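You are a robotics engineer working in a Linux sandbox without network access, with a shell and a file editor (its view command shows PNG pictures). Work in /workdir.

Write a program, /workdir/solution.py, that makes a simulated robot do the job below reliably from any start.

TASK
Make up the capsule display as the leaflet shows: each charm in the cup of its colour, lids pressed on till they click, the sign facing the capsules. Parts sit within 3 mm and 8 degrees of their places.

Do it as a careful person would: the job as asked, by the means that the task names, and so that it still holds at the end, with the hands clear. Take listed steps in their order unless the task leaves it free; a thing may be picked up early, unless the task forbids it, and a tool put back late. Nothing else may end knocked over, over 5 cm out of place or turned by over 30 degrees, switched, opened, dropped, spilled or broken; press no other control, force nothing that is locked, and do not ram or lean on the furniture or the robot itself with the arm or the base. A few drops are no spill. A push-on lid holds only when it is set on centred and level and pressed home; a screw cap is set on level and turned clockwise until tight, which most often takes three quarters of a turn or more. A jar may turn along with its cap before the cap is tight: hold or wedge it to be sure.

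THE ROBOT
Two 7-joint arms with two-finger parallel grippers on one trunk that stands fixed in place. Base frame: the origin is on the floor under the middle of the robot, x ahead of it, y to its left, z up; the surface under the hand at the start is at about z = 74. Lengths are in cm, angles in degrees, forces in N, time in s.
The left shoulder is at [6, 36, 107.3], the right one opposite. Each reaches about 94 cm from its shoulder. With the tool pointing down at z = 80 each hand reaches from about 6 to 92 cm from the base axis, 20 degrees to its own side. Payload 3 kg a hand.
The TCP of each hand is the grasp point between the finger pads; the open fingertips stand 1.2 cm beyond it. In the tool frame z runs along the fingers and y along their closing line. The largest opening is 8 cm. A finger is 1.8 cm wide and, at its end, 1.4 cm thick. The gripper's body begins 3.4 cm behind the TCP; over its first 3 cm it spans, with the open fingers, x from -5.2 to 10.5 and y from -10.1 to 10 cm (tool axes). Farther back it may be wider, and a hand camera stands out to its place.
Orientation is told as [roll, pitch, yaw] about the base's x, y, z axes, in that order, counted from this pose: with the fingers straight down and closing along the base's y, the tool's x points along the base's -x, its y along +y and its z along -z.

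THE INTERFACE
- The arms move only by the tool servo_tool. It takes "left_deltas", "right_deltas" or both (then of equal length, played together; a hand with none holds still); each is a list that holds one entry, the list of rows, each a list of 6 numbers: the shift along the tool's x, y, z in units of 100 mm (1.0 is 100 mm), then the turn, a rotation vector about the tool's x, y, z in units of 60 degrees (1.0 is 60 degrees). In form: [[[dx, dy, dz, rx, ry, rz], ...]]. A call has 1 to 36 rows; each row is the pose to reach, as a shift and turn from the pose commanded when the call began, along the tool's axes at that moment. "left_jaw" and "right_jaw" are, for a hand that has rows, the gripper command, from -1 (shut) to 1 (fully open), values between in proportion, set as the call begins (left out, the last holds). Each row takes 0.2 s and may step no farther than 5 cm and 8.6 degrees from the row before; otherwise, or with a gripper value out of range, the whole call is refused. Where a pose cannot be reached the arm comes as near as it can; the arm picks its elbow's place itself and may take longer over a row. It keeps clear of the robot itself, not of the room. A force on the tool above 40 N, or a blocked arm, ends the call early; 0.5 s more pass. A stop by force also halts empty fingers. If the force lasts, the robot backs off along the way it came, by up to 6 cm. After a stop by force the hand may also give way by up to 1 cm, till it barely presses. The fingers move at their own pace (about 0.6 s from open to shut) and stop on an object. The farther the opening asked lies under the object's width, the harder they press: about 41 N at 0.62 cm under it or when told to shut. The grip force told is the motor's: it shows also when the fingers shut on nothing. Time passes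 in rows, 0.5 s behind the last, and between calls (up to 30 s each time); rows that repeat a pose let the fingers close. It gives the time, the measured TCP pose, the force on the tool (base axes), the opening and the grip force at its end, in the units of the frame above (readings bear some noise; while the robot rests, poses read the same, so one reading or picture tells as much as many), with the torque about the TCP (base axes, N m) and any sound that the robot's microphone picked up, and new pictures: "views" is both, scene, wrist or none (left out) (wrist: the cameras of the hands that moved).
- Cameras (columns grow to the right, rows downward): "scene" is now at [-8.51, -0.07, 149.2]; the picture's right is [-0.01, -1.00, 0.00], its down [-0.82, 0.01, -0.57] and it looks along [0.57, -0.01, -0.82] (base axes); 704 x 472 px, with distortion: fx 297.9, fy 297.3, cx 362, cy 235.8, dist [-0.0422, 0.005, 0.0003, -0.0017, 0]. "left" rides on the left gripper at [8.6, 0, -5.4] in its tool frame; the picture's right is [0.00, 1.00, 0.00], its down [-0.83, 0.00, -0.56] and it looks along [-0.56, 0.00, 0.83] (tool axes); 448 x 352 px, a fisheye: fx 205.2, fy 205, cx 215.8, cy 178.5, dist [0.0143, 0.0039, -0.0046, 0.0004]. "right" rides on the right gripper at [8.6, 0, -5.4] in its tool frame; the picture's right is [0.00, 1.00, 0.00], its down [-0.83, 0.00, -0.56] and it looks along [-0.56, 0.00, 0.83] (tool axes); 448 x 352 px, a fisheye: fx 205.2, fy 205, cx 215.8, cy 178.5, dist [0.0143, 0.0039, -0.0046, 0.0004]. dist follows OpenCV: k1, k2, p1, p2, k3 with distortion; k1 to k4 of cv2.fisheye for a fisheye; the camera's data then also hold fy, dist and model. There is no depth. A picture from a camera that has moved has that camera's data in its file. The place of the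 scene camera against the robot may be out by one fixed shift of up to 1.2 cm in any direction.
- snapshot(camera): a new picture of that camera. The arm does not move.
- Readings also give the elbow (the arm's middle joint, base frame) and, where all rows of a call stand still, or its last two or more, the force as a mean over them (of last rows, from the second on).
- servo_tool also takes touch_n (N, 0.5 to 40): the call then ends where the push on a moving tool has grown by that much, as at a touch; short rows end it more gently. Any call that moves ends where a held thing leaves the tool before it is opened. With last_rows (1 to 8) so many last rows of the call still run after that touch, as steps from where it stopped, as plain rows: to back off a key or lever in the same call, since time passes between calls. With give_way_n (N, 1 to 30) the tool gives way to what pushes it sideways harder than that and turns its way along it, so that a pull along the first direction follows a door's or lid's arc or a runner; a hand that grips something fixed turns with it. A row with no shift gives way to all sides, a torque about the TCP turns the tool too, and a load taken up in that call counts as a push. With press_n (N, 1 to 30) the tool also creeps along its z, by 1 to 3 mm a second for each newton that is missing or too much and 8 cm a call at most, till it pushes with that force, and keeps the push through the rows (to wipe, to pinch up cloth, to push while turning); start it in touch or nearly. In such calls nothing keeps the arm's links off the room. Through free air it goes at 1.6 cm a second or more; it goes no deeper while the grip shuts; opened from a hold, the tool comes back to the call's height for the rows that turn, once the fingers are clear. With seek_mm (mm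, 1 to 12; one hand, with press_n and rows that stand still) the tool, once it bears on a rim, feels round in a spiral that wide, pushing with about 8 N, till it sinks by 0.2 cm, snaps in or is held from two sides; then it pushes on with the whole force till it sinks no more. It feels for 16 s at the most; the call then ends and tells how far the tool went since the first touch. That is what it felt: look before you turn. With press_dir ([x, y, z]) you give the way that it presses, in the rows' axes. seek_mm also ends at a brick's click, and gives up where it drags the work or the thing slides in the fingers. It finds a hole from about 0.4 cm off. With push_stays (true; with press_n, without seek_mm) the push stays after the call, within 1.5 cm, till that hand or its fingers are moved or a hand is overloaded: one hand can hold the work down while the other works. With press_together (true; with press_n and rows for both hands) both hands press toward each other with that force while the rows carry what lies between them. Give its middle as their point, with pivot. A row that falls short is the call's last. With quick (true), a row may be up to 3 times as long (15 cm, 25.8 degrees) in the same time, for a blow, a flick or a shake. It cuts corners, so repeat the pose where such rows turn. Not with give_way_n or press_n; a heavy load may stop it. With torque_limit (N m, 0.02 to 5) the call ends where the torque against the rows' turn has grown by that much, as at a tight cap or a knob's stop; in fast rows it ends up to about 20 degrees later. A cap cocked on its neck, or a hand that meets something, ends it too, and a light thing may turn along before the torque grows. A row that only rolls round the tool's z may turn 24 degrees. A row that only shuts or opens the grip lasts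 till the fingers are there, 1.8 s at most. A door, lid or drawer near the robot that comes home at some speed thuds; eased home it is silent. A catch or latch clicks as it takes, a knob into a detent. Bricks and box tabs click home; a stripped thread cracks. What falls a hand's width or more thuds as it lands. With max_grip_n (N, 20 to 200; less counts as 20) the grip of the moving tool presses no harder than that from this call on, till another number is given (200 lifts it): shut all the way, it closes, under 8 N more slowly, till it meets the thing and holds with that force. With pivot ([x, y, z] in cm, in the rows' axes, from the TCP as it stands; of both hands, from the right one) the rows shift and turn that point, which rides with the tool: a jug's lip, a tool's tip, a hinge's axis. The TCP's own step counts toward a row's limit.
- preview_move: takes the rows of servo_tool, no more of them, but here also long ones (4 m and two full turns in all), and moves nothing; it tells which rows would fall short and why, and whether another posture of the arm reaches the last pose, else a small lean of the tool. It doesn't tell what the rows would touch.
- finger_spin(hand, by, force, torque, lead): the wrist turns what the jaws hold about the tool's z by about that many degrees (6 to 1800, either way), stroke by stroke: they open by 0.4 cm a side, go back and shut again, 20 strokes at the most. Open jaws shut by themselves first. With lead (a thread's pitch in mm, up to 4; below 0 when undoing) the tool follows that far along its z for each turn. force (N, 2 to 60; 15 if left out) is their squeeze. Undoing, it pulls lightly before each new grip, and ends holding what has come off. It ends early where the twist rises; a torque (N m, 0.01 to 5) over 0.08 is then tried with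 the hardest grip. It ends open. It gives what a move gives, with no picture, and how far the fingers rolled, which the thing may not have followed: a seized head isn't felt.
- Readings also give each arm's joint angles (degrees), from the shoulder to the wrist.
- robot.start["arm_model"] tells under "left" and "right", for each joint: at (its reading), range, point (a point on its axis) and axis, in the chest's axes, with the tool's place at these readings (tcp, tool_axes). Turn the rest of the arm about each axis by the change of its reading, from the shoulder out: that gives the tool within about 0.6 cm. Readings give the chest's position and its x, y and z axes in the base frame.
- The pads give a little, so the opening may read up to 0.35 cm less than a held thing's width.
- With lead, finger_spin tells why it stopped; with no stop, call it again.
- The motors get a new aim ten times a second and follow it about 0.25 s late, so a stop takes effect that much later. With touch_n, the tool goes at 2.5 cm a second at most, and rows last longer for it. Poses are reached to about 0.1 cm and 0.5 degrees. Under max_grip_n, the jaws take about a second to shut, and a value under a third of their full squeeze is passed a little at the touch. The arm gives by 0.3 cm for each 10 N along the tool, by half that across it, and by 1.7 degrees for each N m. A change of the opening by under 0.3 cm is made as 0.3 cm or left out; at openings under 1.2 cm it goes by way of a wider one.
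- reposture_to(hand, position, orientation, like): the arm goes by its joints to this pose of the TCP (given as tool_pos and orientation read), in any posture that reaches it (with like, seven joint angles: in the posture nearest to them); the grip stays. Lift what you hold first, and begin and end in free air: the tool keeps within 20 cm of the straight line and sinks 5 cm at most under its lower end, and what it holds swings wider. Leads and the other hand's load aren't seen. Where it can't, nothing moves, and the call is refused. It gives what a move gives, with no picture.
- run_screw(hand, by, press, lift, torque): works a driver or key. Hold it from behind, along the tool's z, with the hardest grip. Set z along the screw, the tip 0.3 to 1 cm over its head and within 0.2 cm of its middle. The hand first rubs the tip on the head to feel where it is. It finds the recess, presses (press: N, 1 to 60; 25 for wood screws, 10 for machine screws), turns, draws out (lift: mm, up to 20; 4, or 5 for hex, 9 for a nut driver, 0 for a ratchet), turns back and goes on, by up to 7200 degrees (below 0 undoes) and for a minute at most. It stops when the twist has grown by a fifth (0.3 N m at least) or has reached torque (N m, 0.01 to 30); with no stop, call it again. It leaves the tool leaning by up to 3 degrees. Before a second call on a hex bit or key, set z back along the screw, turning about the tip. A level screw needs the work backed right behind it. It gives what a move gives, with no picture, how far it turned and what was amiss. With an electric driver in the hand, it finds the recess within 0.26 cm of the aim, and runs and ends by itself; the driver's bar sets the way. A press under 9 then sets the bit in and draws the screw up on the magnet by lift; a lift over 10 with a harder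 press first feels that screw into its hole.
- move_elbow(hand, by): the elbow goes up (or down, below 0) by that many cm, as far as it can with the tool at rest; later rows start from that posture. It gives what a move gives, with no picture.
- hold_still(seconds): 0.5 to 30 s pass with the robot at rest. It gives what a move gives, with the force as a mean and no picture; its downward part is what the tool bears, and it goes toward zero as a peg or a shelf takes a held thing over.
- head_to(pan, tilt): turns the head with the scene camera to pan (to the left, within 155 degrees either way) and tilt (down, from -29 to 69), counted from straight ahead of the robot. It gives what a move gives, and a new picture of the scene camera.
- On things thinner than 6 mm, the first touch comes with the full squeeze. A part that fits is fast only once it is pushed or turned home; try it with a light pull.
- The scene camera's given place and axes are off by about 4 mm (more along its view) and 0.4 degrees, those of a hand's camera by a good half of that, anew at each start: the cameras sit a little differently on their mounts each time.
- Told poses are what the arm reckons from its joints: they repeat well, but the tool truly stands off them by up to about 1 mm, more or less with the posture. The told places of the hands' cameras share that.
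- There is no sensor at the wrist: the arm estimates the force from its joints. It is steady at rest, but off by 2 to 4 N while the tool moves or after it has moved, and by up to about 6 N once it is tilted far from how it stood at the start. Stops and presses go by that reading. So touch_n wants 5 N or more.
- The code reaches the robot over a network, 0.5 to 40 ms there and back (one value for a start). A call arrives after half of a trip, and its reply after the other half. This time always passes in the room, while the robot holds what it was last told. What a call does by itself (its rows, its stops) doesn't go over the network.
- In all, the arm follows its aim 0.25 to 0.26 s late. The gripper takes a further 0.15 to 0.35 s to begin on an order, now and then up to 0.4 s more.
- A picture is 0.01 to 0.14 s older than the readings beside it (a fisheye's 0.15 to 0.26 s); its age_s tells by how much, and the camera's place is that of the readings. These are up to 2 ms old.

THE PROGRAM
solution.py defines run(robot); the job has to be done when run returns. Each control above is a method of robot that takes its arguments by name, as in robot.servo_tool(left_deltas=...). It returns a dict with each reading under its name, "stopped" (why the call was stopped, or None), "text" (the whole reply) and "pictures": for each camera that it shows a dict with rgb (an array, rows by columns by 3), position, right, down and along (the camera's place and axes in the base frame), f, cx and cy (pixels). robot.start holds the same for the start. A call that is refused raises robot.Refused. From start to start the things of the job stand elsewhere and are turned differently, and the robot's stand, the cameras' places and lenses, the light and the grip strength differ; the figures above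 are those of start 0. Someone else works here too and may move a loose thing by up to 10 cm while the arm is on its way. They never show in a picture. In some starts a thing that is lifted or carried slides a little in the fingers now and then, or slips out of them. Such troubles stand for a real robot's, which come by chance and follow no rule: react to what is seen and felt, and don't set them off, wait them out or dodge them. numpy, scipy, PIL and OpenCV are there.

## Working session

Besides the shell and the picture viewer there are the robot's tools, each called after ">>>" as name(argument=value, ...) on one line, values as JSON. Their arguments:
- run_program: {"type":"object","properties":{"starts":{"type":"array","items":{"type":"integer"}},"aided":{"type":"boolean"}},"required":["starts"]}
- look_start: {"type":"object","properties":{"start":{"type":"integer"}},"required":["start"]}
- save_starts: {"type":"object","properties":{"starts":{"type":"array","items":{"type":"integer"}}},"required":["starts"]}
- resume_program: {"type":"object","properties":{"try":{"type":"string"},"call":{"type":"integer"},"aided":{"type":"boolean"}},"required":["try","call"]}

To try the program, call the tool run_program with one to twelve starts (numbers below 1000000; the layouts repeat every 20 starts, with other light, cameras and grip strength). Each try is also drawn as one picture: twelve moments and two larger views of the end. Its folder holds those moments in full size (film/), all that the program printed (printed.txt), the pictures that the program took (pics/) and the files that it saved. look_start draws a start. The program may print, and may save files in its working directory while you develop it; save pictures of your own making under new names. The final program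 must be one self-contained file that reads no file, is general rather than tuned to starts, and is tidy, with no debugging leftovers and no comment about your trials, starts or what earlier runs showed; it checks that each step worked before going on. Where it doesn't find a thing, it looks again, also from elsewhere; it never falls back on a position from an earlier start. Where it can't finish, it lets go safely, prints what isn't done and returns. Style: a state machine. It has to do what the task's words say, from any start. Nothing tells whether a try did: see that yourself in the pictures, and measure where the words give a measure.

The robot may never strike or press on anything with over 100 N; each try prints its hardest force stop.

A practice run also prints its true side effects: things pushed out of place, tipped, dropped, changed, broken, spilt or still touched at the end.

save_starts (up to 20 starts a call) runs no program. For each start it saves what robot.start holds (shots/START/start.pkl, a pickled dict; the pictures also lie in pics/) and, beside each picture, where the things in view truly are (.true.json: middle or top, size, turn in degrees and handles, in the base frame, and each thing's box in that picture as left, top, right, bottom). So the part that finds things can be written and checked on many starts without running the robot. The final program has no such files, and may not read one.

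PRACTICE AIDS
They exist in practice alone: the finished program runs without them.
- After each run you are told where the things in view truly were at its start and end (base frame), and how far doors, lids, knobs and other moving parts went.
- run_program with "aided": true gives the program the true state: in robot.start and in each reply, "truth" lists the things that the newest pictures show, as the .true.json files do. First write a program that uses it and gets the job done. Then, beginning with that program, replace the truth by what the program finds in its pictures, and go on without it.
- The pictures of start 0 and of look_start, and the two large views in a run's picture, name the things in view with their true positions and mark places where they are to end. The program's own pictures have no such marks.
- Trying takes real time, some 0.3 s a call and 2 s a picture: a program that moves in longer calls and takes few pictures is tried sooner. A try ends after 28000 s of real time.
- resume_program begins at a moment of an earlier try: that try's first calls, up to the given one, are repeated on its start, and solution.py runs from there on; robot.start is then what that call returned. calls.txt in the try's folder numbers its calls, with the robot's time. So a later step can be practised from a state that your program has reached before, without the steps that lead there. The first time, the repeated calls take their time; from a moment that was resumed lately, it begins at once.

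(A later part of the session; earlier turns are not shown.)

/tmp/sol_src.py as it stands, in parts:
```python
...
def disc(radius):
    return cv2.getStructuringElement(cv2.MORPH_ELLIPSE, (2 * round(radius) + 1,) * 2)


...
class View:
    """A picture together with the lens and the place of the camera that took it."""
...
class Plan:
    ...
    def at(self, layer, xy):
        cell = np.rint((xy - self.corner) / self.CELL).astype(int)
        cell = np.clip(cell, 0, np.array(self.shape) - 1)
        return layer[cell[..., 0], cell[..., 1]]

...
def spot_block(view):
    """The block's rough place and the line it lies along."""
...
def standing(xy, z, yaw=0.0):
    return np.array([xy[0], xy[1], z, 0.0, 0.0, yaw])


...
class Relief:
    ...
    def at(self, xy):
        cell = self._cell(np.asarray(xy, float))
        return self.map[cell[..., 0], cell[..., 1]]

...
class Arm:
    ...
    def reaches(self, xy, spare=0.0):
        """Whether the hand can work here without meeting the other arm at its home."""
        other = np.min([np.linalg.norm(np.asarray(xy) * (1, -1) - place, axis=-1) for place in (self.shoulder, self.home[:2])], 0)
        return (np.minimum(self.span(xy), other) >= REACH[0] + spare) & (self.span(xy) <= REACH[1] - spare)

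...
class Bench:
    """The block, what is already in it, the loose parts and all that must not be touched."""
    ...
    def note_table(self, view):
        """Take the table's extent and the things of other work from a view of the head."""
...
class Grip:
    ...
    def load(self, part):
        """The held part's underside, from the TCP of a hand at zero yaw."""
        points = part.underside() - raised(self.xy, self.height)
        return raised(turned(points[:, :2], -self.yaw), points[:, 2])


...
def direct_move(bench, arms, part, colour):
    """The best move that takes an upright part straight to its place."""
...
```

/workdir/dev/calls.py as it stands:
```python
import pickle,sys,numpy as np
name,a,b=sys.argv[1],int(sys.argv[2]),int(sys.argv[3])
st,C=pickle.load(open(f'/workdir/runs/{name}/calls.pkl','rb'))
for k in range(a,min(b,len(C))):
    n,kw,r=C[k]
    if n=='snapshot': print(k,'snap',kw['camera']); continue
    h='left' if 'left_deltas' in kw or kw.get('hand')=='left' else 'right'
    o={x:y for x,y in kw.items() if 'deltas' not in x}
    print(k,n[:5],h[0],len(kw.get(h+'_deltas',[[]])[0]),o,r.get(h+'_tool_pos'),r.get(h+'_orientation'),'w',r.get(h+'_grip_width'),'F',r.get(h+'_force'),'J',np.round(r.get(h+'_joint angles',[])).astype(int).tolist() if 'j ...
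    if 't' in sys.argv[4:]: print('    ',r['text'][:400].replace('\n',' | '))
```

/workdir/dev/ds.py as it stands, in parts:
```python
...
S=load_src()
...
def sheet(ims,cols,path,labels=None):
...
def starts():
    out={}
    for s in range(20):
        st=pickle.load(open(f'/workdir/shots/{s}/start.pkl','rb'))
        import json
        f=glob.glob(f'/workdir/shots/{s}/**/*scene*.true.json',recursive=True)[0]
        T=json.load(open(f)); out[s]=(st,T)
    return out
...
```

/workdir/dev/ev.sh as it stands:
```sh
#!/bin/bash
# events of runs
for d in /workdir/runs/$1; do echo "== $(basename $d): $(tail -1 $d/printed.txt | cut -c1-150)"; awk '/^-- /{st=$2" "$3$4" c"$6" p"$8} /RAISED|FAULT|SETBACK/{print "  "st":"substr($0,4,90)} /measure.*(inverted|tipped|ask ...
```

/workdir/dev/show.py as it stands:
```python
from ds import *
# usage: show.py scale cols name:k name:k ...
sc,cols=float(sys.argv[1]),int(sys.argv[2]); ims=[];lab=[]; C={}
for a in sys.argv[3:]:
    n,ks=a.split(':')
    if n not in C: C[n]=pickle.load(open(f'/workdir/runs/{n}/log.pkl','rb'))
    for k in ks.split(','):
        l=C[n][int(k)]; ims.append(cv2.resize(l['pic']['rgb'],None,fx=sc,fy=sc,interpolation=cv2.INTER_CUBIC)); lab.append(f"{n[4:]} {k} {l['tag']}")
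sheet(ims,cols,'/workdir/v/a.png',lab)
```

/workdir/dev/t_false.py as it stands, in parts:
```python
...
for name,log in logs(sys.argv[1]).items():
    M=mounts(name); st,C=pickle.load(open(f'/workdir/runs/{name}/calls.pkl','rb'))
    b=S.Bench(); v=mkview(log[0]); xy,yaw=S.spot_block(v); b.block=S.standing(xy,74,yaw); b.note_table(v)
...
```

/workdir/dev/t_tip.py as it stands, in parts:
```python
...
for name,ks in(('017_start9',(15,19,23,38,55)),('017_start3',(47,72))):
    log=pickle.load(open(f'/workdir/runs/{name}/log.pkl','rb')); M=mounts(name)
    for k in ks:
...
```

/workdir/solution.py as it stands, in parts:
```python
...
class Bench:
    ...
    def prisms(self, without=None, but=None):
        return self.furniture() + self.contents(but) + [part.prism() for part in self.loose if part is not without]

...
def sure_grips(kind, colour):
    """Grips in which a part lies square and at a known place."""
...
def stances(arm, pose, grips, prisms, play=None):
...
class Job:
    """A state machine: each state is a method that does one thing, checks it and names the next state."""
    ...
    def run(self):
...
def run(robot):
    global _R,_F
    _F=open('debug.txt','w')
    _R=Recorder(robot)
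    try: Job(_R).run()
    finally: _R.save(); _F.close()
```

```bash
cd /workdir; grep -h -A3 "take ('sign'" runs/02[345]*/debug.txt | grep gripped | head -30; grep -n "pink" runs/025_start19/debug.txt | head -30; grep -n "move " runs/025_start19/debug.txt | sed -n 4,10p
```

```text
    gripped [ 0.01 -0.04  0.12] 0.27 29.9
    gripped [-0.05  0.   -0.07] 0.25 36.2
    gripped [-0.05 -0.06 -0.05] 0.25 34.5
    gripped [-0.07  0.05  0.02] 0.27 33.4
    gripped [-0.07  0.06 -0.05] 0.27 28.8
    gripped [ 0.01 -0.08 -0.03] 0.24 30.0
    gripped [ 0.08  0.04 -0.07] 0.22 43.9
    gripped [ 0.04 -0.02  0.11] 0.24 37.7
    gripped [-0.01 -0.05  0.01] 0.24 43.0
    gripped [0.05 0.03 0.06] 0.24 37.9
6:-- locate ('cup', 'pink') call 22 pic 9 t 64.7
8:-- plan ('cup', 'pink') call 24 pic 10 t 69.5
10:-- approach ('cup', 'pink') call 24 pic 10 t 69.5
13:-- take ('cup', 'pink') call 28 pic 12 t 79.1
15:-- carry ('cup', 'pink') call 33 pic 13 t 86.2
17:-- line_up ('cup', 'pink') call 34 pic 13 t 91.0
19:-- seat_cup ('cup', 'pink') call 36 pic 14 t 92.0
21:-- check_cup ('cup', 'pink') call 41 pic 14 t 99.9
24:-- choose ('cup', 'pink') call 43 pic 15 t 102.1
82:-- locate ('charm', 'pink') call 111 pic 33 t 234.0
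84:-- plan ('charm', 'pink') call 113 pic 34 t 239.4
86:-- approach ('charm', 'pink') call 113 pic 34 t 239.4
89:-- take ('charm', 'pink') call 117 pic 36 t 244.5
91:-- carry ('charm', 'pink') call 122 pic 37 t 253.3
93:-- set_down ('charm', 'pink') call 123 pic 37 t 256.7
96:-- locate ('charm', 'pink') call 126 pic 37 t 261.5
98:-- plan ('charm', 'pink') call 128 pic 38 t 263.9
100:-- approach ('charm', 'pink') call 128 pic 38 t 263.9
103:-- take ('charm', 'pink') call 132 pic 40 t 271.4
105:-- carry ('charm', 'pink') call 137 pic 41 t 281.2
107:-- set_down ('charm', 'pink') call 138 pic 41 t 283.0
110:-- locate ('charm', 'pink') call 141 pic 41 t 287.8
112:-- plan ('charm', 'pink') call 143 pic 42 t 290.2
114:-- approach ('charm', 'pink') call 143 pic 42 t 290.2
117:-- take ('charm', 'pink') call 147 pic 44 t 295.4
119:-- carry ('charm', 'pink') call 152 pic 45 t 304.2
121:-- set_down ('charm', 'pink') call 153 pic 45 t 306.0
124:-- locate ('charm', 'pink') call 156 pic 45 t 310.6
126:-- plan ('charm', 'pink') call 158 pic 46 t 313.0
128:-- approach ('charm', 'pink') call 158 pic 46 t 313.0
66:    move upright right Grip(yaw=60, xy=(0, 0), height=2.7, width=4.7, force=20.0, penalty=0.0, pitch=0.0, play=1.5) 60.0 2.0 60.82 2.0 None
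85:    move upright left Grip(yaw=260, xy=(0, 0), height=1.75, width=2.4, force=20.0, penalty=0.3, pitch=0, play=1.1) 0.87 2.0 0.87 2.0 [ 45.5   13.    74.     0.     0.   100.87]
99:    move upright left Grip(yaw=180, xy=(0, -0.09), height=1.9, width=2.17, force=20.0, penalty=0.0, pitch=0.0, play=1.5) -78.91 2.0 -78.91 2.0 [ 45.5   13.    74.     0.     0.   101.09]
113:    move upright left Grip(yaw=180, xy=(0, -0.09), height=1.9, width=2.17, force=20.0, penalty=0.0, pitch=0.0, play=1.5) -79.3 2.0 -79.3 2.0 [ 45.5  13.   74.    0.    0.  100.7]
127:    move upright left Grip(yaw=180, xy=(0, -0.09), height=1.9, width=2.17, force=20.0, penalty=0.0, pitch=0.0, play=1.5) -79.81 2.0 -79.81 2.0 [ 45.5   13.    74.     0.     0.   100.19]
141:    move upright left Grip(yaw=180, xy=(0, -0.09), height=1.9, width=2.17, force=20.0, penalty=0.0, pitch=0.0, play=1.5) -79.78 2.0 -79.78 2.0 [ 45.5   13.    74.     0.     0.   100.22]
155:    move upright left Grip(yaw=180, xy=(0, -0.09), height=1.9, width=2.17, force=20.0, penalty=0.0, pitch=0.0, play=1.5) -80.38 2.0 -80.38 2.0 [45.5  13.   74.    0.    0.   99.62]
```

```bash
cd /workdir; python dev/calls.py 025_start16 370 410; cd dev; python - <<'E'
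import pickle,numpy as np
st,C=pickle.load(open('/workdir/runs/025_start16/calls.pkl','rb'))
for k in range(372,380):
    n,kw,r=C[k]
    t=[t for t in r.get('truth') or [] if 'sign' in t['name']]
    print(k,n,t[:1] and {a:t[0][a] for a in t[0] if a in('centre','yaw','foot_top_z','size','tilt')})
print(C[376][2]['text']); print(C[377][2]['text'])
E
```

```text
370 snap right
371 servo r 4 {'right_jaw': -0.375} [57.26, -17.33, 85.77] [0.2, 0.0, -73.5] w 5.0 F [2.6, 0.0, 1.7] J   
372 servo r 1 {} [57.02, -17.29, 85.3] [0.2, 0.0, -73.5] w 2.83 F [3.4, 0.6, 2.9] J   
373 servo r 11 {'touch_n': 7.0} [57.11, -17.28, 80.47] [0.1, 0.0, -73.4] w 2.48 F [1.7, -0.2, 1.3] J   
374 servo r 8 {'max_grip_n': 60.0, 'right_jaw': -1.0} [57.11, -17.28, 80.47] [0.1, 0.0, -73.4] w 0.24 F [1.8, -0.2, 1.4] J   
375 snap right
376 servo r 36 {} [51.51, 12.65, 83.87] [0.4, -0.1, 86.3] w 0.24 F [-2.2, -0.3, 1.6] J   
377 servo r 4 {} [52.91, 12.41, 83.88] [0.5, 0.1, 89.0] w 0.32 F [-3.3, 1.3, 2.6] J   
378 snap right
379 servo r 9 {} [56.89, 20.06, 101.5] [-0.2, 0.0, 89.3] w 0.21 F [1.2, -0.6, 2.0] J   
380 snap right
381 servo r 7 {} [56.92, 19.98, 91.51] [-0.2, 0.0, 89.5] w 0.21 F [3.9, -0.1, 1.2] J   
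382 snap right
383 servo r 18 {} [53.35, 12.35, 83.86] [0.4, 0.2, 89.2] w 0.32 F [-1.8, 1.0, 0.1] J   
384 servo r 2 {} [53.37, 12.44, 83.7] [0.2, 0.1, 88.7] w 0.32 F [-0.7, -0.6, 0.4] J   
385 servo r 1 {} [52.5, 12.46, 83.71] [0.1, 0.1, 88.8] w 0.24 F [1.2, -0.3, 1.7] J   
386 servo r 6 {'touch_n': 6.0} [52.46, 12.51, 83.34] [0.2, 0.1, 88.8] w 0.24 F [0.2, 1.3, 0.8] J  stopped in row 4 (right hand): the force on the tool changed by as muc 
387 servo r 5 {'press_n': 7.0} [52.47, 12.58, 83.25] [0.0, 0.4, 88.9] w 0.24 F [0.2, 2.7, 6.5] J   
388 servo r 1 {} [52.56, 12.46, 83.78] [0.2, 0.1, 88.8] w 0.24 F [-0.7, 1.5, 0.8] J   
389 servo r 4 {} [53.3, 12.42, 84.42] [0.1, -6.4, 88.5] w 0.28 F [-2.0, -1.2, 1.1] J   
390 servo r 8 {'touch_n': 6.0} [53.28, 12.51, 83.61] [0.1, -6.5, 88.5] w 0.28 F [-0.4, 0.5, 3.9] J  stopped in row 7 (right hand): the force on the tool changed by as muc 
391 servo r 8 {'press_n': 8.0, 'seek_mm': 3} [53.55, 12.91, 82.66] [0.2, -3.1, 90.5] w 0.32 F [-1.2, -1.1, 1.8] J  stopped in row 8 (right hand): it sank and bears again, or is held fro 
392 servo r 10 {} [53.52, 11.52, 83.08] [0.1, -5.9, 88.8] w 0.28 F [-1.1, 2.0, 0.1] J   
393 servo r 11 {'touch_n': 8.0} [53.63, 12.17, 82.89] [0.0, -0.5, 89.1] w 0.32 F [3.3, -0.8, 4.8] J  stopped in row 8 (right hand): the force on the tool changed by as muc 
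394 servo r 6 {'press_n': 9.0} [53.69, 12.07, 82.76] [-0.1, -0.6, 89.0] w 0.32 F [3.9, -1.1, 7.8] J   
395 servo r 5 {} [53.51, 12.07, 84.43] [0.0, -0.3, 89.2] w 0.24 F [0.0, 0.1, 0.4] J   
396 servo r 9 {} [57.25, 19.86, 101.63] [-0.3, 0.0, 89.1] w 0.17 F [0.7, 0.2, -1.0] J   
397 snap right
398 servo r 7 {} [57.27, 19.85, 91.66] [-0.3, 0.0, 89.1] w 0.17 F [2.0, 0.0, 1.9] J   
399 snap right
400 servo r 18 {} [53.48, 12.23, 83.97] [-0.3, 0.0, 89.5] w 0.21 F [2.2, 1.1, 1.1] J   
401 servo r 2 {} [53.55, 12.34, 83.9] [-0.3, 0.0, 89.5] w 0.21 F [1.4, -0.1, 1.8] J   
402 servo r 1 {} [52.73, 12.35, 83.81] [-0.3, 0.0, 89.5] w 0.17 F [1.8, 0.3, 1.5] J   
403 servo r 6 {'touch_n': 6.0} [52.75, 12.44, 83.4] [-0.3, -0.1, 89.4] w 0.17 F [1.9, 2.6, 2.6] J  stopped in row 5 (right hand): the force on the tool changed by as muc 
404 servo r 5 {'press_n': 7.0} [52.82, 12.37, 83.34] [-0.5, -0.3, 89.4] w 0.17 F [2.8, 1.7, 6.7] J   
405 servo r 1 {} [52.7, 12.39, 83.84] [-0.3, 0.0, 89.4] w 0.17 F [0.7, 0.2, 0.3] J   
406 servo r 4 {} [53.53, 12.27, 84.57] [-0.5, -6.9, 89.2] w 0.21 F [1.8, 1.0, 1.6] J   
407 servo r 8 {'touch_n': 6.0} [53.53, 12.33, 83.54] [-0.6, -6.9, 89.3] w 0.0 F [1.7, -0.9, 2.3] J  stopped in row 6 (right hand): the held thing left the tool; the comma 
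408 servo r 4 {} [53.51, 12.29, 85.62] [-0.6, -6.9, 89.3] w 0.0 F [0.8, 0.3, -0.4] J   
409 servo r 18 {'right_jaw': 1.0} [53.88, 12.29, 89.58] [0.3, 0.6, 179.1] w 7.94 F [2.0, 0.4, 0.5] J   
372 servo_tool {'centre': [57.1, -17.2, 78.8], 'size': [10.0, 0.3, 8.5], 'yaw': -73.0, 'tilt': 0, 'foot_top_z': [74.6, 83.1]}
373 servo_tool {'centre': [57.1, -17.2, 78.8], 'size': [10.0, 0.3, 8.5], 'yaw': -73.0, 'tilt': 0, 'foot_top_z': [74.6, 83.1]}
374 servo_tool {'centre': [57.1, -17.2, 78.8], 'size': [10.0, 0.3, 8.5], 'yaw': -73.0, 'tilt': 0, 'foot_top_z': [74.6, 83.1]}
375 snapshot {'centre': [57.1, -17.2, 78.8], 'size': [10.0, 0.3, 8.5], 'yaw': -73.0, 'tilt': 0, 'foot_top_z': [74.6, 83.1]}
376 servo_tool {'centre': [51.1, 12.0, 79.1], 'size': [10.0, 0.3, 8.5], 'yaw': 86.0, 'tilt': 7, 'foot_top_z': [74.6, 83.6]}
377 servo_tool {'centre': [51.9, 11.7, 79.1], 'size': [10.0, 0.3, 8.5], 'yaw': 88.0, 'tilt': 14, 'foot_top_z': [74.7, 83.6]}
378 snapshot {'centre': [51.9, 11.7, 79.1], 'size': [10.0, 0.3, 8.5], 'yaw': 88.0, 'tilt': 14, 'foot_top_z': [74.7, 83.6]}
379 servo_tool {'centre': [56.8, 19.3, 96.6], 'size': [10.0, 0.3, 8.5], 'yaw': 89.0, 'tilt': 3, 'foot_top_z': [92.1, 101.2]}
time: 746.8
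left_tool_pos: [37.96, 52.96, 104.08]
left_orientation: [-0.2, -0.2, -0.2]
left_force: [0.7, 0.4, 0.9]
left_torque: [-0.15, -0.05, 0.01]
left_grip_width: 7.94
left_finger_force: 0.1
left_joint angles: [-12.0, -32.5, -15.6, 153.9, -9.5, 57.8, -20.4]
left_elbow: [-4.51, 36.0, 138.2]
right_tool_pos: [51.51, 12.65, 83.87]
right_orientation: [0.4, -0.1, 86.3]
right_force: [-2.2, -0.3, 1.6]
right_torque: [-0.2, 0.54, 0.12]
right_grip_width: 0.24
right_finger_force: 30.2
right_joint angles: [6.6, 51.0, 47.6, 97.1, -45.2, 53.4, -14.0]
right_elbow: [33.21, -26.72, 122.9]
right joints allow a turn about the tool's z of: [190.0, -200.0]
chest position: [-0.03, 0.01, 107.3]
chest axes: [[1.0, 0.0, 0.0002], [0.0, 1.0, 0.0], [-0.0002, 0.0, 1.0]]
head pan, tilt: [6.0, 53.6]
time: 748.1
left_tool_pos: [37.97, 52.96, 104.08]
left_orientation: [-0.2, -0.2, -0.2]
left_force: [0.6, 0.3, 0.6]
left_mean force: [0.63, 0.31, 0.68]
left_torque: [-0.1, -0.04, 0.01]
left_grip_width: 7.94
left_finger_force: 0.1
left_joint angles: [-12.0, -32.5, -15.6, 153.9, -9.5, 57.9, -20.4]
left_elbow: [-4.51, 36.0, 138.2]
right_tool_pos: [52.91, 12.41, 83.88]
right_orientation: [0.5, 0.1, 89.0]
right_force: [-3.3, 1.3, 2.6]
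right_mean force: [-3.23, 1.51, 2.7]
right_torque: [-0.15, 0.45, -0.09]
right_grip_width: 0.32
right_finger_force: 30.3
right_joint angles: [6.6, 52.2, 47.5, 94.8, -45.2, 54.5, -18.0]
right_elbow: [33.49, -26.7, 122.3]
right joints allow a turn about the tool's z of: [190.0, -200.0]
chest position: [-0.02, 0.01, 107.3]
chest axes: [[1.0, 0.0, 0.0001], [0.0, 1.0, 0.0], [-0.0001, 0.0, 1.0]]
head pan, tilt: [6.0, 53.6]
```

```bash
cd /workdir/dev; python - <<'E'
import pickle,glob
for f in sorted(glob.glob('/workdir/runs/025*/log.pkl')):
    log=pickle.load(open(f,'rb'))
    print(f.split('/')[-2],[(k,l['tag'][:8]) for k,l in enumerate(log) if 'sign' in l['tag']][:7])
E
grep -H "left the tool\|gone from" ../runs/0*/debug.txt | cut -d/ -f3 | uniq -c | tr '\n' ';'; python show.py 1 3 025_start16:95,97,98,99,100 025_start17:97
```

```text
025_start10 [(94, 'locate ('), (95, 'approach'), (96, "take ('s"), (97, 'line_up '), (98, 'check_si')]
025_start11 []
025_start13 [(87, 'locate ('), (88, 'approach'), (89, "take ('s"), (90, 'line_up '), (91, 'check_si')]
025_start14 [(93, 'locate ('), (94, 'approach'), (95, "take ('s"), (96, 'line_up '), (97, 'check_si')]
025_start15 [(105, 'locate ('), (106, 'approach'), (107, "take ('s"), (108, 'line_up '), (109, 'check_si')]
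025_start16 [(95, 'locate ('), (96, 'approach'), (97, "take ('s"), (98, 'line_up '), (99, 'find_blo'), (100, 'find_blo'), (101, 'find_blo')]
025_start17 [(101, 'locate ('), (102, 'approach'), (103, "take ('s"), (104, 'line_up '), (105, 'check_si')]
025_start19 []
025_start2 [(90, 'locate ('), (91, 'approach'), (92, "take ('s"), (93, 'line_up '), (94, 'check_si')]
025_start4 [(109, 'locate ('), (110, 'approach'), (111, "take ('s"), (112, 'line_up '), (113, 'check_si')]
025_start5 []
025_start8 [(91, 'locate ('), (92, 'approach'), (93, "take ('s"), (94, 'line_up '), (95, 'check_si')]
      2 012_start2;      2 014_start0;      1 014_start2;      1 014_start7;      1 016_start7;      2 017_start9;      1 018_start18;      1 018_start6;      1 025_start14;      1 025_start16;
```

View /workdir/v/a.png

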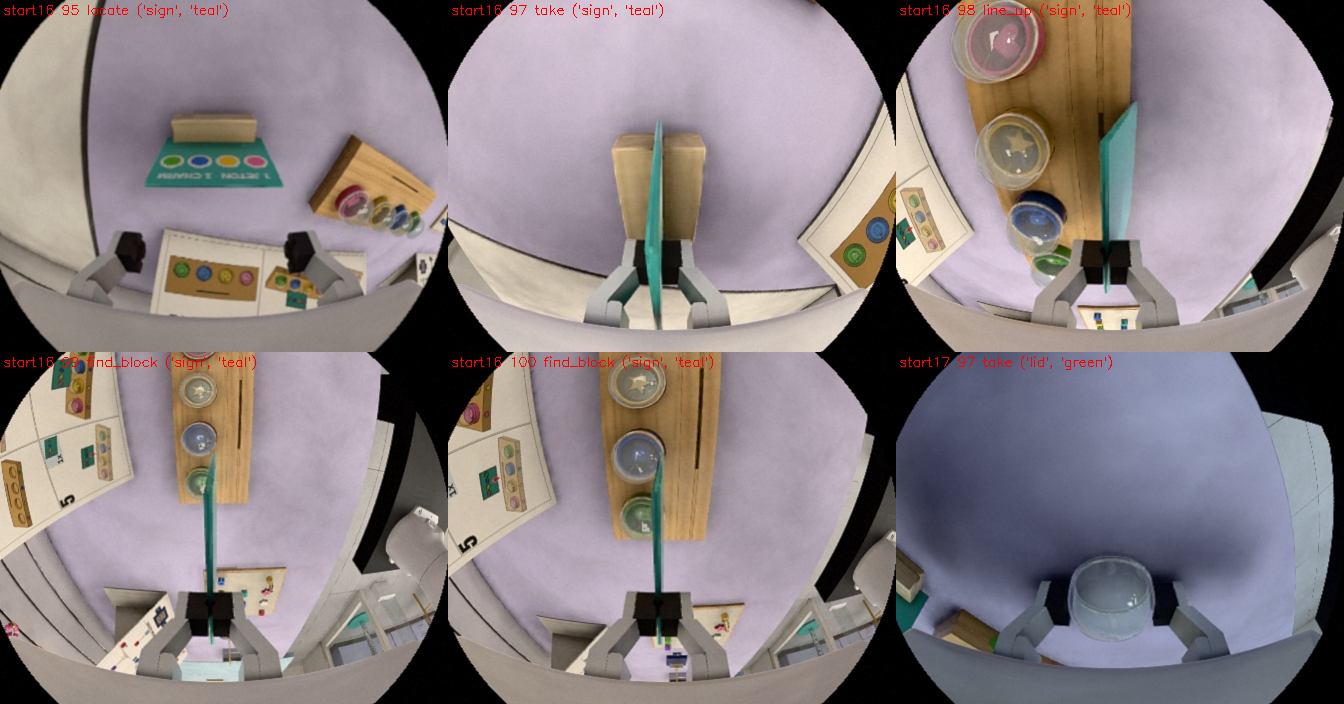

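```bash
cd /workdir/dev; cat > rp.py <<'E'
from ds import *
import types
np.set_printoptions(precision=2,suppress=True,linewidth=200)
class Stop(BaseException): pass
class Replay:
    class Refused(Exception): pass
    def __init__(s,name,upto):
        s.start,s.calls=pickle.load(open(f'/workdir/runs/{name}/calls.pkl','rb'))
        s.pics={}
        for l in pickle.load(open(f'/workdir/runs/{name}/log.pkl','rb')): s.pics.setdefault(l['call']-1,{})[l['cam']]=l['pic']
        s.k=0; s.upto=upto
    def __getattr__(s,name):
        def call(**kw):
            if s.k>=s.upto: raise Stop()
            n,k,r=s.calls[s.k]
            if n!=name: print('DIVERGED at',s.k,n,name); raise Stop()
            r=dict(r,pictures=s.pics.get(s.k,{})); s.k+=1
            return r
        return call
def replay(name,upto,own=True,loud=False):
    "run the solution of that try (or the present src) up to a call; gives module, job"
    m=S
    if own:
        m=types.ModuleType('own'); sys.modules['own']=m
        exec(compile(open(f'/workdir/runs/{name}/solution.py').read(),'own','exec'),m.__dict__)
    m.DBG=(lambda *a:print(*a)) if loud else (lambda *a:None)
    r=Replay(name,upto); job=m.Job(r)
    try: job.run()
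    except Stop: pass
    return m,job
E
cat > t_tmp.py <<'E'
from rp import *
m,job=replay('025_start19',128)
b=job.bench
print(job.step,b.block)
for p in b.prisms(): print(p)
print(b.loose)
seat=b.seat('charm','pink'); g=m.sure_grips('charm','pink'); seat[2]=m.CUP_TOP+m.TIP-g[0].height
for p in b.prisms(without=job.part,but='pink'):
    r=[round(s.room,2) for a in job.arms for s in m.stances(a,seat,g,[p],0.8)]
    if min(r)<2: print(p,r)
E
time python t_tmp.py
```

```text
('charm', 'pink') [ 62.08  -2.15  74.     0.     0.   270.77]
Prism(xy=array([85.17, 12.5 ]), top=100.5, yaw=np.int64(-88), half=(22.0, 9.75), radius=0.0, rise=2.0)
Prism(xy=array([84.77, 68.96]), top=100.5, yaw=np.int64(-90), half=(22.0, 9.75), radius=0.0, rise=2.0)
Prism(xy=array([55.12, 48.38]), top=79.0, yaw=180.0, half=(10.275, 10.025), radius=0.0, rise=0.0)
Prism(xy=array([84.37, 59.62]), top=79.0, yaw=90.0, half=(12.524998092651368, 10.774998092651368), radius=0.0, rise=0.0)
Prism(xy=array([62.08, -2.15]), top=76.5, yaw=np.float64(270.76502904367754), half=(14.2, 5.6), radius=0.0, rise=0.0)
Prism(xy=array([ 74.76, -22.69]), top=76.2, yaw=-104, half=(4.0, 2.5), radius=0.8, rise=0.0)
Prism(xy=array([60.33, -5.57]), top=np.float64(78.10000000000001), yaw=0.0, half=(0.0, 0.0), radius=2.4, rise=0.0)
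Prism(xy=array([ 60.42, -12.37]), top=np.float64(78.10000000000001), yaw=0.0, half=(0.0, 0.0), radius=2.4, rise=0.0)
Prism(xy=array([60.15,  8.03]), top=np.float64(78.10000000000001), yaw=0.0, half=(0.0, 0.0), radius=2.4, rise=0.0)
Prism(xy=array([60.24,  1.23]), top=np.float64(78.10000000000001), yaw=0.0, half=(0.0, 0.0), radius=2.4, rise=0.0)
Prism(xy=array([ 74.76, -22.69]), top=83.1, yaw=-104, half=(5.0, 0.15), radius=0.9500000000000001, rise=0.0)
Prism(xy=array([62.18, 24.38]), top=75.3, yaw=0.0, half=(0.0, 0.0), radius=1.9314691140789695, rise=0.0)
Prism(xy=array([ 49.53, -16.37]), top=75.3, yaw=0.0, half=(0.0, 0.0), radius=2.0091148525501605, rise=0.0)
Prism(xy=array([40.3 , -8.94]), top=76.6, yaw=0.0, half=(0.0, 0.0), radius=3.3528755166325532, rise=0.0)
Prism(xy=array([ 44.08, -31.75]), top=76.6, yaw=0.0, half=(0.0, 0.0), radius=3.52254834916038, rise=0.0)
Prism(xy=array([33.11,  8.94]), top=76.6, yaw=0.0, half=(0.0, 0.0), radius=3.5729024473694055, rise=0.0)
Prism(xy=array([ 41.06, -17.89]), top=76.6, yaw=0.0, half=(0.0, 0.0), radius=3.6332324232115707, rise=0.0)
Prism(xy=array([ 51.2 , -28.79]), top=76.6, yaw=0.0, half=(0.0, 0.0), radius=3.3520373281378104, rise=0.0)
Prism(xy=array([ 33.85, -11.63]), top=76.6, yaw=0.0, half=(0.0, 0.0), radius=3.607232115364747, rise=0.0)
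Prism(xy=array([45.57, 13.03]), top=np.float64(75.3), yaw=0.0, half=(0.0, 0.0), radius=1.3, rise=0.0)
Prism(xy=array([44.64,  0.85]), top=75.7, yaw=0.0, half=(0.0, 0.0), radius=1.8693401103466707, rise=0.0)
[Part(kind='sign', colour='teal', xy=array([ 74.76, -22.69]), yaw=-104, z=74.6, doubt=0.8, lie='upright'), Part(kind='charm', colour='yellow', xy=array([62.18, 24.38]), yaw=0.0, z=74.0, doubt=0.6314691140789694, lie='upright'), Part(kind='charm', colour='green', xy=array([ 49.53, -16.37]), yaw=0.0, z=74.0, doubt=0.7091148525501605, lie='upright'), Part(kind='lid', colour=None, xy=array([40.3 , -8.94]), yaw=0.0, z=74.0, doubt=0.9528755166325533, lie='upright'), Part(kind='lid', colour=None, xy=array([ 44.08, -31.75]), yaw=0.0, z=74.0, doubt=1.1225483491603805, lie='upright'), Part(kind='lid', colour=None, xy=array([33.11,  8.94]), yaw=0.0, z=74.0, doubt=1.1729024473694056, lie='upright'), Part(kind='lid', colour=None, xy=array([ 41.06, -17.89]), yaw=0.0, z=74.0, doubt=1.2332324232115708, lie='upright'), Part(kind='lid', colour=None, xy=array([ 51.2 , -28.79]), yaw=0.0, z=74.0, doubt=0.9520373281378103, lie='upright'), Part(kind='lid', colour=None, xy=array([ 33.85, -11.63]), yaw=0.0, z=74.0, doubt=1.2072321153647472, lie='upright'), Part(kind='charm', colour='pink', xy=array([45.57, 13.03]), yaw=np.float64(101.08846148559094), z=np.float64(74.0), doubt=0.0, lie='upright'), Part(kind='charm', colour='blue', xy=array([44.64,  0.85]), yaw=0.0, z=74.0, doubt=0.5693401103466708, lie='upright')]
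real	0m11.812s
user	0m12.112s
sys	0m0.939s
```

```bash
cd /workdir/dev; cat > t_tmp.py <<'E'
from rp import *
m,job=replay('025_start19',128)
b=job.bench
print(job.part, job.stagings)
seat=b.seat('charm','pink'); g=m.sure_grips('charm','pink'); seat[2]=m.CUP_TOP+m.TIP-g[0].height
for a in job.arms:
    print(a.side,a.shoulder,a.wrist_range,a.reaches(seat[:2]),[(s.yaw,s.room) for s in m.stances(a,seat,g,b.prisms(without=job.part,but='pink'),0.8)],[(s.yaw,s.room) for s in m.stances(a,job.part.pose,g,b.prisms(without=job.part))])
d=m.direct_move(b,job.arms,job.part,'pink'); print(d and (d.room,d.pick,d.put))
E
time python t_tmp.py
```

```text
Part(kind='charm', colour='pink', xy=array([45.57, 13.03]), yaw=np.float64(101.08846148559094), z=np.float64(74.0), doubt=0.0, lie='upright') Counter({('charm', 'pink'): 1})
left [ 6.01 36.01] [-209.  119.] True [(np.float64(-89.23497095632246), 2.0)] [(np.float64(-78.91153851440907), 2.0)]
right [  6.01 -35.99] [-119.  209.] True [(np.float64(90.76502904367749), 2.0)] [(np.float64(101.08846148559093), 2.0)]
None
real	0m11.605s
user	0m11.918s
sys	0m1.059s
```

```bash
cd /workdir/dev; cat t_cramp.py | head -30; python - <<'E'
import pickle,numpy as np,glob
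np.set_printoptions(precision=2,suppress=True,linewidth=200)
st,C=pickle.load(open('/workdir/runs/025_start5/calls.pkl','rb'))
M=st['arm_model']['left']
for k in M: print(k,np.array(M[k]).tolist())
E
./ev.sh '025_start5' 8; ./ev.sh '025_start11' 8
```

```text
import pickle,numpy as np,glob,sys
for f in sorted(glob.glob(f'/workdir/runs/{sys.argv[1]}/calls.pkl')):
    st,C=pickle.load(open(f,'rb')); last=-9; s=''
    for k,(n,kw,r) in enumerate(C):
        for h,g in(('left',1),('right',-1)):
            if h+'_deltas' in kw:
                p=np.array(r[h+'_tool_pos']); sp=np.hypot(p[0]-6,p[1]-36*g); J=np.round(r[h+'_joint angles']).astype(int).tolist()
                if sp<float(sys.argv[2]) and (k>last+1 or 'max_grip_n' in kw): print(f.split('/')[-2][9:],k,h[0],round(sp,1),round(p[2],1),J)
                elif k==last+1 and sp>=float(sys.argv[2]): print('     then',round(sp,1),J)
                if sp<float(sys.argv[2]): last=k
        if n=='snapshot' and last==k-1: last=k
at [20.44, 26.39, 8.21, 87.74, -3.99, 66.1, 29.45]
range [[-164.0, 164.0], [-99.0, 99.0], [-164.0, 164.0], [6.0, 174.0], [-164.0, 164.0], [-33.0, 179.0], [-209.0, 119.0]]
point [[6.0, 36.0, 0.0], [6.0, 36.0, 0.0], [19.16, 31.09, 28.31], [25.6, 27.44, 24.68], [59.38, 9.05, 16.68], [59.38, 9.05, 16.68], [67.05, 4.73, 5.99]]
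axis [[0.0, 0.0, -1.0], [0.3492, 0.937, 0.0], [-0.4165, 0.1552, -0.8958], [0.4655, 0.8828, -0.0635], [-0.7967, 0.4492, 0.4043], [0.4911, 0.8711, 0.0001], [-0.0008, 0.0003, 1.0]]
slides [False, False, False, False, False, False, False]
tcp [67.06, 4.73, -4.01]
tool_axes [[-1.0, -0.0006, -0.0008], [-0.0006, 1.0, -0.0003], [0.0008, -0.0003, -1.0]]
== 025_start5: Not done: green lid, teal sign
  locate (charm,yellow) c136 p39: SETBACK 1 locate
  approach (lid,green) c323 p84: SETBACK 1 locate
  locate (lid,green) c327 p86: RAISED the arm fell short
  recover (lid,green) c328 p86: RAISED the arm fell short
  recover (lid,green) c329 p86: RAISED the arm fell short
  recover (lid,green) c330 p86: RAISED the arm fell short
  recover (lid,green) c331 p86: RAISED the arm fell short
  recover (lid,green) c332 p86: RAISED the arm fell short
== 025_start11: Not done: green charm, pink lid, yellow lid, blue lid, green lid, teal sign
  approach (cup,pink) c25 p10: SETBACK 1 locate
  search (cup,pink) c29 p12: SETBACK 2 locate
  set_down (charm,green) c205 p61: SETBACK 1 locate
  locate (charm,green) c208 p61: RAISED the arm fell short
  recover (charm,green) c209 p61: RAISED the arm fell short
  recover (charm,green) c211 p61: RAISED the arm fell short
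  recover (charm,green) c213 p61: RAISED the arm fell short
  recover (charm,green) c215 p61: RAISED the arm fell short
```

```bash
cd /workdir/dev; python calls.py 025_start5 319 331 j | cut -c1-170; python calls.py 025_start11 194 213 j | cut -c1-170; python - <<'E'
import pickle
st,C=pickle.load(open('/workdir/runs/025_start5/calls.pkl','rb'))
print(C[327][2]['text'][:500])
st,C=pickle.load(open('/workdir/runs/025_start11/calls.pkl','rb'))
print(C[208][2]['text'][:500])
E
grep -B8 -m1 "RAISED" ../runs/025_start11/debug.txt | cut -c1-200;  grep -B18 -m1 "RAISED" ../runs/025_start11/debug.txt | grep "move "
```

```text
319 servo r 8 {'right_jaw': 1.0} [56.66, -14.3, 82.97] [0.0, -0.2, -59.5] w 8.0 F [-2.1, 0.0, 1.9] J [5, 25, 17, 127, -14, 30, 93]  
320 snap right
321 servo r 16 {'right_jaw': 1.0} [37.86, -38.86, 85.61] [0.1, -0.3, -59.2] w 8.0 F [-0.9, -0.8, 1.1] J [-13, -10, 10, 171, 5, 19, 51]  
322 snap right
323 servo r 23 {'right_jaw': 1.0} [37.57, -26.51, 80.53] [0.0, 0.2, 59.9] w 8.0 F [-1.0, -1.0, 1.7] J [2, 5, 12, 167, -8, 8, -38]  
324 snap right
325 servo r 8 {'right_jaw': 1.0} [33.81, -33.23, 79.3] [0.0, 0.1, 60.1] w 8.0 F [-0.9, 0.3, 1.3] J [-18, 5, 14, 174, -34, 2, -31]  
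326 snap right
327 servo r 9 {'right_jaw': 1.0} [33.83, -33.22, 79.69] [0.0, 0.2, 60.1] w 8.0 F [-1.5, 0.6, 0.8] J [-33, 4, 28, 174, -35, 4, -30]  
328 servo r 4 {} [33.84, -33.22, 79.69] [0.0, 0.2, 60.1] w 8.0 F [-1.3, 0.6, 0.7] J [-33, 4, 28, 174, -35, 4, -30]  
329 servo r 4 {} [33.84, -33.22, 79.69] [0.0, 0.2, 60.1] w 8.0 F [-1.4, 0.9, 0.6] J [-33, 4, 28, 174, -35, 4, -30]  
330 servo r 4 {} [33.84, -33.22, 79.69] [0.0, 0.2, 60.1] w 8.0 F [-1.2, 0.8, 0.6] J [-33, 4, 28, 174, -35, 4, -30]  
194 snap left
195 servo l 12 {'left_jaw': 1.0} [38.9, 46.17, 80.94] [0.1, 0.1, 41.9] w 7.97 F [-0.2, 1.0, 0.8] J [-38, 5, 18, 165, -10, 10, 32]  
196 snap left
197 servo l 8 {'left_jaw': 1.0} [33.23, 41.1, 78.01] [0.0, -15.1, 41.5] w 7.97 F [-1.0, 1.3, 1.5] J [73, 29, -52, 162, 128, 11, -61]  
198 snap left
199 servo l 4 {'left_jaw': -0.125} [33.22, 41.1, 78.01] [0.0, -15.0, 41.5] w 3.48 F [-1.1, 1.2, 1.5] J [73, 29, -52, 162, 128, 11, -61]  
200 servo l 1 {} [33.22, 41.07, 77.48] [0.0, -15.1, 41.4] w 3.48 F [-2.9, -1.1, 0.4] J [72, 31, -51, 162, 130, 12, -61]  
201 servo l 5 {'touch_n': 7.0} [33.23, 41.1, 75.82] [0.0, -15.1, 41.5] w 3.48 F [-0.9, -1.0, 3.1] J [71, 36, -48, 160, 132, 16, -61]  
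202 servo l 8 {'max_grip_n': 20.0, 'left_jaw': -1.0} [33.23, 41.11, 75.76] [0.0, -15.1, 41.5] w 2.3 F [-2.9, -1.9, 1.3] J [71, 36, -48, 160, 132, 16, -61]  
203 snap left
204 servo l 15 {} [39.55, 29.52, 76.67] [0.1, -15.0, 42.1] w 2.3 F [0.1, 0.9, 2.1] J [54, 27, -19, 149, 110, -7, -30]  
205 servo l 3 {'touch_n': 6.0} [39.58, 29.53, 75.76] [0.1, -15.0, 42.1] w 2.3 F [-1.2, -0.3, 1.4] J [58, 30, -23, 148, 113, -4, -32]  
206 servo l 5 {'left_jaw': -0.15000000000000002} [39.58, 29.53, 75.76] [0.1, -15.0, 42.1] w 3.4 F [-1.2, -0.3, 1.4] J [58, 30, -23, 148, 113, -4, -32]  
207 servo l 5 {} [39.51, 29.52, 79.69] [0.2, -15.1, 42.1] w 3.4 F [0.3, -1.0, 0.7] J [29, 20, 5, 149, 113, -18, -39]  
208 servo l 9 {'left_jaw': 1.0} [44.6, 34.03, 85.45] [-0.2, -1.9, 41.7] w 8.0 F [-0.9, 0.6, 1.3] J [-14, 22, 22, 127, 163, -33, -118]  
209 servo l 4 {} [44.55, 34.08, 85.54] [-0.2, -1.9, 41.8] w 8.0 F [-1.6, -1.1, 1.8] J [-14, 22, 22, 127, 163, -33, -118]  
210 servo l 12 {'left_jaw': 1.0} [44.14, 34.8, 86.14] [-0.5, -2.2, 40.5] w 8.0 F [-1.8, 0.7, 2.3] J [-16, 20, 22, 128, 163, -33, -120]  
211 servo l 4 {} [44.16, 34.79, 86.13] [-0.5, -2.2, 40.5] w 8.0 F [-1.7, 0.6, 2.4] J [-16, 20, 22, 128, 163, -33, -120]  
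212 servo l 12 {'left_jaw': 1.0} [43.99, 35.14, 86.3] [-0.2, -2.4, 39.6] w 8.0 F [-1.7, 1.0, 2.0] J [-16, 20, 23, 128, 163, -33, -121]  
time: 649.0
left_tool_pos: [38.0, 53.02, 104.03]
left_orientation: [0.1, 0.1, 0.2]
left_force: [-0.4, 1.4, -1.6]
left_torque: [-0.14, -0.13, 0.09]
left_grip_width: 8.0
left_finger_force: 0.1
left_joint angles: [-28.5, -31.1, 0.6, 153.9, 0.2, 57.2, -28.0]
left_elbow: [-2.09, 31.5, 138.6]
right_tool_pos: [33.83, -33.22, 79.69]
right_orientation: [0.0, 0.2, 60.1]
right_force: [-1.5, 0.6, 0.8]
right_torque: [-0.09, -0.63, 0.0]
right_grip_width: 8.0
right_finger_force: 0.1
right_joint angles: [-33.3,
time: 395.6
left_tool_pos: [44.6, 34.03, 85.45]
left_orientation: [-0.2, -1.9, 41.7]
left_force: [-0.9, 0.6, 1.3]
left_torque: [-0.03, -0.09, 0.13]
left_grip_width: 8.0
left_finger_force: 0.0
left_joint angles: [-13.5, 21.8, 21.5, 126.6, 163.0, -32.7, -117.5]
left_elbow: [25.11, 37.49, 133.79]
left hand out of reach, approached as far as the arm can: row 6 (row 6: joint 5, 6 at its end (1 is at the shoulder); short by 0.8 cm and 2.0 degrees)
right_tool_pos: [38.0, -53.01, 104.03]
right_orientati
-- take ('charm', 'green') call 199 pic 60 t 377.1
    gripped [0.01 0.01 0.01] 2.3 18.6
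-- carry ('charm', 'green') call 204 pic 61 t 385.6
    carried 76.65 2.3
-- set_down ('charm', 'green') call 205 pic 61 t 389.4
    set down [0.08 0.03 0.01]
    SETBACK 1 locate
-- locate ('charm', 'green') call 208 pic 61 t 393.7
    RAISED the arm fell short
    move upright left Grip(yaw=320, xy=(0, 0), height=1.75, width=2.4, force=20.0, penalty=0.55, pitch=-15, play=1.1) 41.99 2.0 41.99 2.0 [39.5  29.5  74.    0.    0.   81.99]
```

```bash
cd /workdir/dev; python t_cramp.py '02[05]*' 28.5 | cut -c1-70 | head -70; python - <<'E'
from ds import *
out=[]
for s,(st,T) in starts().items():
    T=T if isinstance(T,list) else T.get('things',T)
    for t in T:
        if any(w in t['name'] for w in('cup','lid','charm','sign')):
            c=t['centre']; sp=[np.hypot(c[0]-6,c[1]-g*36) for g in(1,-1)]
            if min(sp)<30: out.append((round(min(sp),1),round(max(sp),1),s,t['name']))
for o in sorted(out): print(o)
E
```

```text
10 335 r 27.2 79.3 [-36, 5, 22, 174, -46, 2, -29]
10 340 r 27.3 75.5 [-16, 19, -3, 161, -92, -1, 13]
     then 62.1 [1, 42, 31, 109, -33, 39, -8]
11 197 l 27.7 78.0 [73, 29, -52, 162, 128, 11, -61]
11 202 l 27.7 75.8 [71, 36, -48, 160, 132, 16, -61]
     then 34.2 [54, 27, -19, 149, 110, -7, -30]
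14 246 l 28.1 79.3 [-20, 6, 29, 172, -47, 4, 5]
14 251 l 28.1 75.4 [-3, 19, 6, 161, -88, 2, 41]
     then 50.7 [-22, 27, 35, 134, -34, 28, -8]
15 49 l 28.3 79.4 [-13, 5, 15, 174, -28, 2, -30]
15 54 l 28.2 76.8 [11, 13, -12, 170, -44, -4, -17]
     then 48.1 [-3, 22, 25, 140, -24, 22, -21]
2 27 l 27.4 79.4 [-48, 5, 22, 174, -42, 3, 46]
2 32 l 27.4 76.6 [-30, 15, -2, 166, -77, 0, 76]
     then 61.6 [4, 40, 32, 110, -33, 39, 87]
5 325 r 27.9 79.3 [-18, 5, 14, 174, -34, 2, -31]
(np.float64(24.4), np.float64(70.5), 13, 'capsule lid')
(np.float64(25.4), np.float64(61.4), 9, 'bear charm')
(np.float64(25.7), np.float64(65.2), 1, 'capsule lid')
(np.float64(25.8), np.float64(63.6), 11, 'capsule lid')
(np.float64(26.8), np.float64(60.2), 0, 'capsule lid')
(np.float64(27.2), np.float64(77.5), 10, 'capsule lid')
(np.float64(27.3), np.float64(82.5), 2, 'capsule cup')
(np.float64(27.6), np.float64(81.6), 11, 'bear charm')
(np.float64(27.9), np.float64(60.4), 13, 'capsule lid')
(np.float64(28.1), np.float64(74.5), 5, 'capsule lid')
(np.float64(28.3), np.float64(66.8), 14, 'capsule lid')
(np.float64(28.3), np.float64(72.3), 15, 'capsule cup')
(np.float64(28.5), np.float64(58.0), 8, 'capsule cup')
(np.float64(28.5), np.float64(82.9), 16, 'capsule cup')
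(np.float64(29.0), np.float64(57.3), 15, 'heart charm')
(np.float64(29.1), np.float64(76.5), 4, 'capsule cup')
(np.float64(29.2), np.float64(66.8), 16, 'capsule lid')
(np.float64(29.7), np.float64(60.5), 0, 'capsule cup')
```

```bash
cd /workdir/dev; cat > t_tmp.py <<'E'
from ds import *
ims=[]
for s,(st,T) in starts().items():
    T=T if isinstance(T,list) else T.get('things',T)
    v=S.View(st['pictures']['scene']); b=S.Bench(); f=S.spot_block(v)
    if not f: print(s,'no block'); continue
    b.block=S.standing(f[0],74,f[1]); b.note_table(v)
    plan,inset=b.top; top=inset>0
    res=[]
    for r in (0,2,4):
        t=S.ndimage.binary_fill_holes(cv2.morphologyEx(top.astype(np.uint8),cv2.MORPH_CLOSE,S.disc(r/0.25),borderValue=0)>0) if r else top
        d=0.25*S.ndimage.distance_transform_edt(t)
        L=[np.array(t_['centre'][:2]) for t_ in T if 'lid' in t_['name'] and 'capsule' in t_['name']]
        false=[p for p in b.loose if p.kind=='lid' and min([np.linalg.norm(p.xy-l) for l in L]+[9])>2.5]
        res.append(([round(float(plan.at(d,l)),1) for l in L if plan.at(d,l)<2.5],[(p.xy.round().tolist(),round(float(plan.at(d,p.xy)),1)) for p in false]))
    print(s,len(L),res[0],res[2])
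    if s in(4,15,19,5): ims.append(np.hstack([top*255,t*255]).astype(np.uint8)[::-1,::-1])
sheet(ims,1,'/workdir/v/a.png')
E
python t_tmp.py; grep -A6 "locate ('lid', 'green')" ../runs/025_start15/debug.txt | cut -c1-150 | head -40; ./ev.sh '025_start4' 10
```

```text
0 4 ([], [([53.0, 50.0], 0.0)]) ([], [([53.0, 50.0], 0.0)])
1 4 ([], [([18.0, -19.0], 0.0)]) ([], [([18.0, -19.0], 0.0)])
2 4 ([], []) ([], [])
3 4 ([], []) ([], [])
4 4 ([0.0], []) ([0.0], [])
5 4 ([], []) ([], [])
6 4 ([], []) ([], [])
7 4 ([1.3], []) ([], [])
8 4 ([], []) ([], [])
9 4 ([0.2], []) ([], [])
10 4 ([], []) ([], [])
11 4 ([], []) ([], [])
12 4 ([], []) ([], [])
13 4 ([], []) ([], [])
14 4 ([2.3], []) ([], [])
15 4 ([0.9], []) ([], [])
16 4 ([], []) ([], [])
17 4 ([], []) ([], [])
18 4 ([], []) ([], [])
19 4 ([0.0], []) ([], [])
-- locate ('lid', 'green') call 336 pic 92 t 644.7
    measure lid [21.6   0.28 74.    0.    0.    0.  ] None
    SETBACK 1 locate
-- locate ('lid', 'green') call 338 pic 93 t 648.6
    measure lid [20.75  5.6  74.    0.    0.    0.  ] askew
    SETBACK 2 locate
-- locate ('lid', 'green') call 340 pic 94 t 650.6
    measure lid [ 59.82 -23.19  74.     0.     0.     0.  ] upright
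-- plan ('lid', 'green') call 342 pic 95 t 655.6
    move upright right Grip(yaw=80, xy=(0, 0), height=1.5, width=4.7, force=20.0, penalty=0.55, pitch=-15, play=1.1) 80.0 1.28 80.0 2.0 [ 42.5 -23.   
-- approach ('lid', 'green') call 342 pic 95 t 655.6
    measure lid [ 59.78 -23.25  74.     0.     0.     0.  ] upright
    still there [0.04 0.13 0.   0.   0.   0.  ] 0.55
--
-- locate ('lid', 'green') call 355 pic 98 t 678.5
    measure lid [ 42.48 -22.97  74.     0.     0.     0.  ] upright
-- plan ('lid', 'green') call 357 pic 99 t 681.0
    move upright right Grip(yaw=50, xy=(0, 0), height=1.45, width=4.7, force=30.0, penalty=0.0, pitch=0.0, play=1.5) 50.0 2.0 56.64 2.0 None
-- approach ('lid', 'green') call 357 pic 99 t 681.0
    measure lid [ 42.47 -23.04  74.     0.     0.     0.  ] upright
    still there [0.03 0.12 0.   0.   0.   0.  ] 0.45
== 025_start4: The display is made up.
  take (cup,yellow) c51 p18: SETBACK 1 locate
  locate (cup,yellow) c57 p18: SETBACK 2 locate
  set_down (charm,blue) c200 p56: SETBACK 1 locate
  locate (lid,green) c350 p91: measure lid [22.33  7.58 74.    0.    0.    0.  ] None
  locate (lid,green) c350 p91: SETBACK 1 locate
  locate (lid,green) c352 p92: measure lid [20.82 11.61 74.    0.    0.    0.  ] askew
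  locate (lid,green) c352 p92: SETBACK 2 locate
  locate (lid,green) c354 p93: measure lid [21.05 18.14 74.    0.    0.    0.  ] askew
  locate (lid,green) c354 p93: SETBACK 3 locate
  locate (lid,green) c356 p94: measure lid [21.05 21.95 74.    0.    0.    0.  ] None
```

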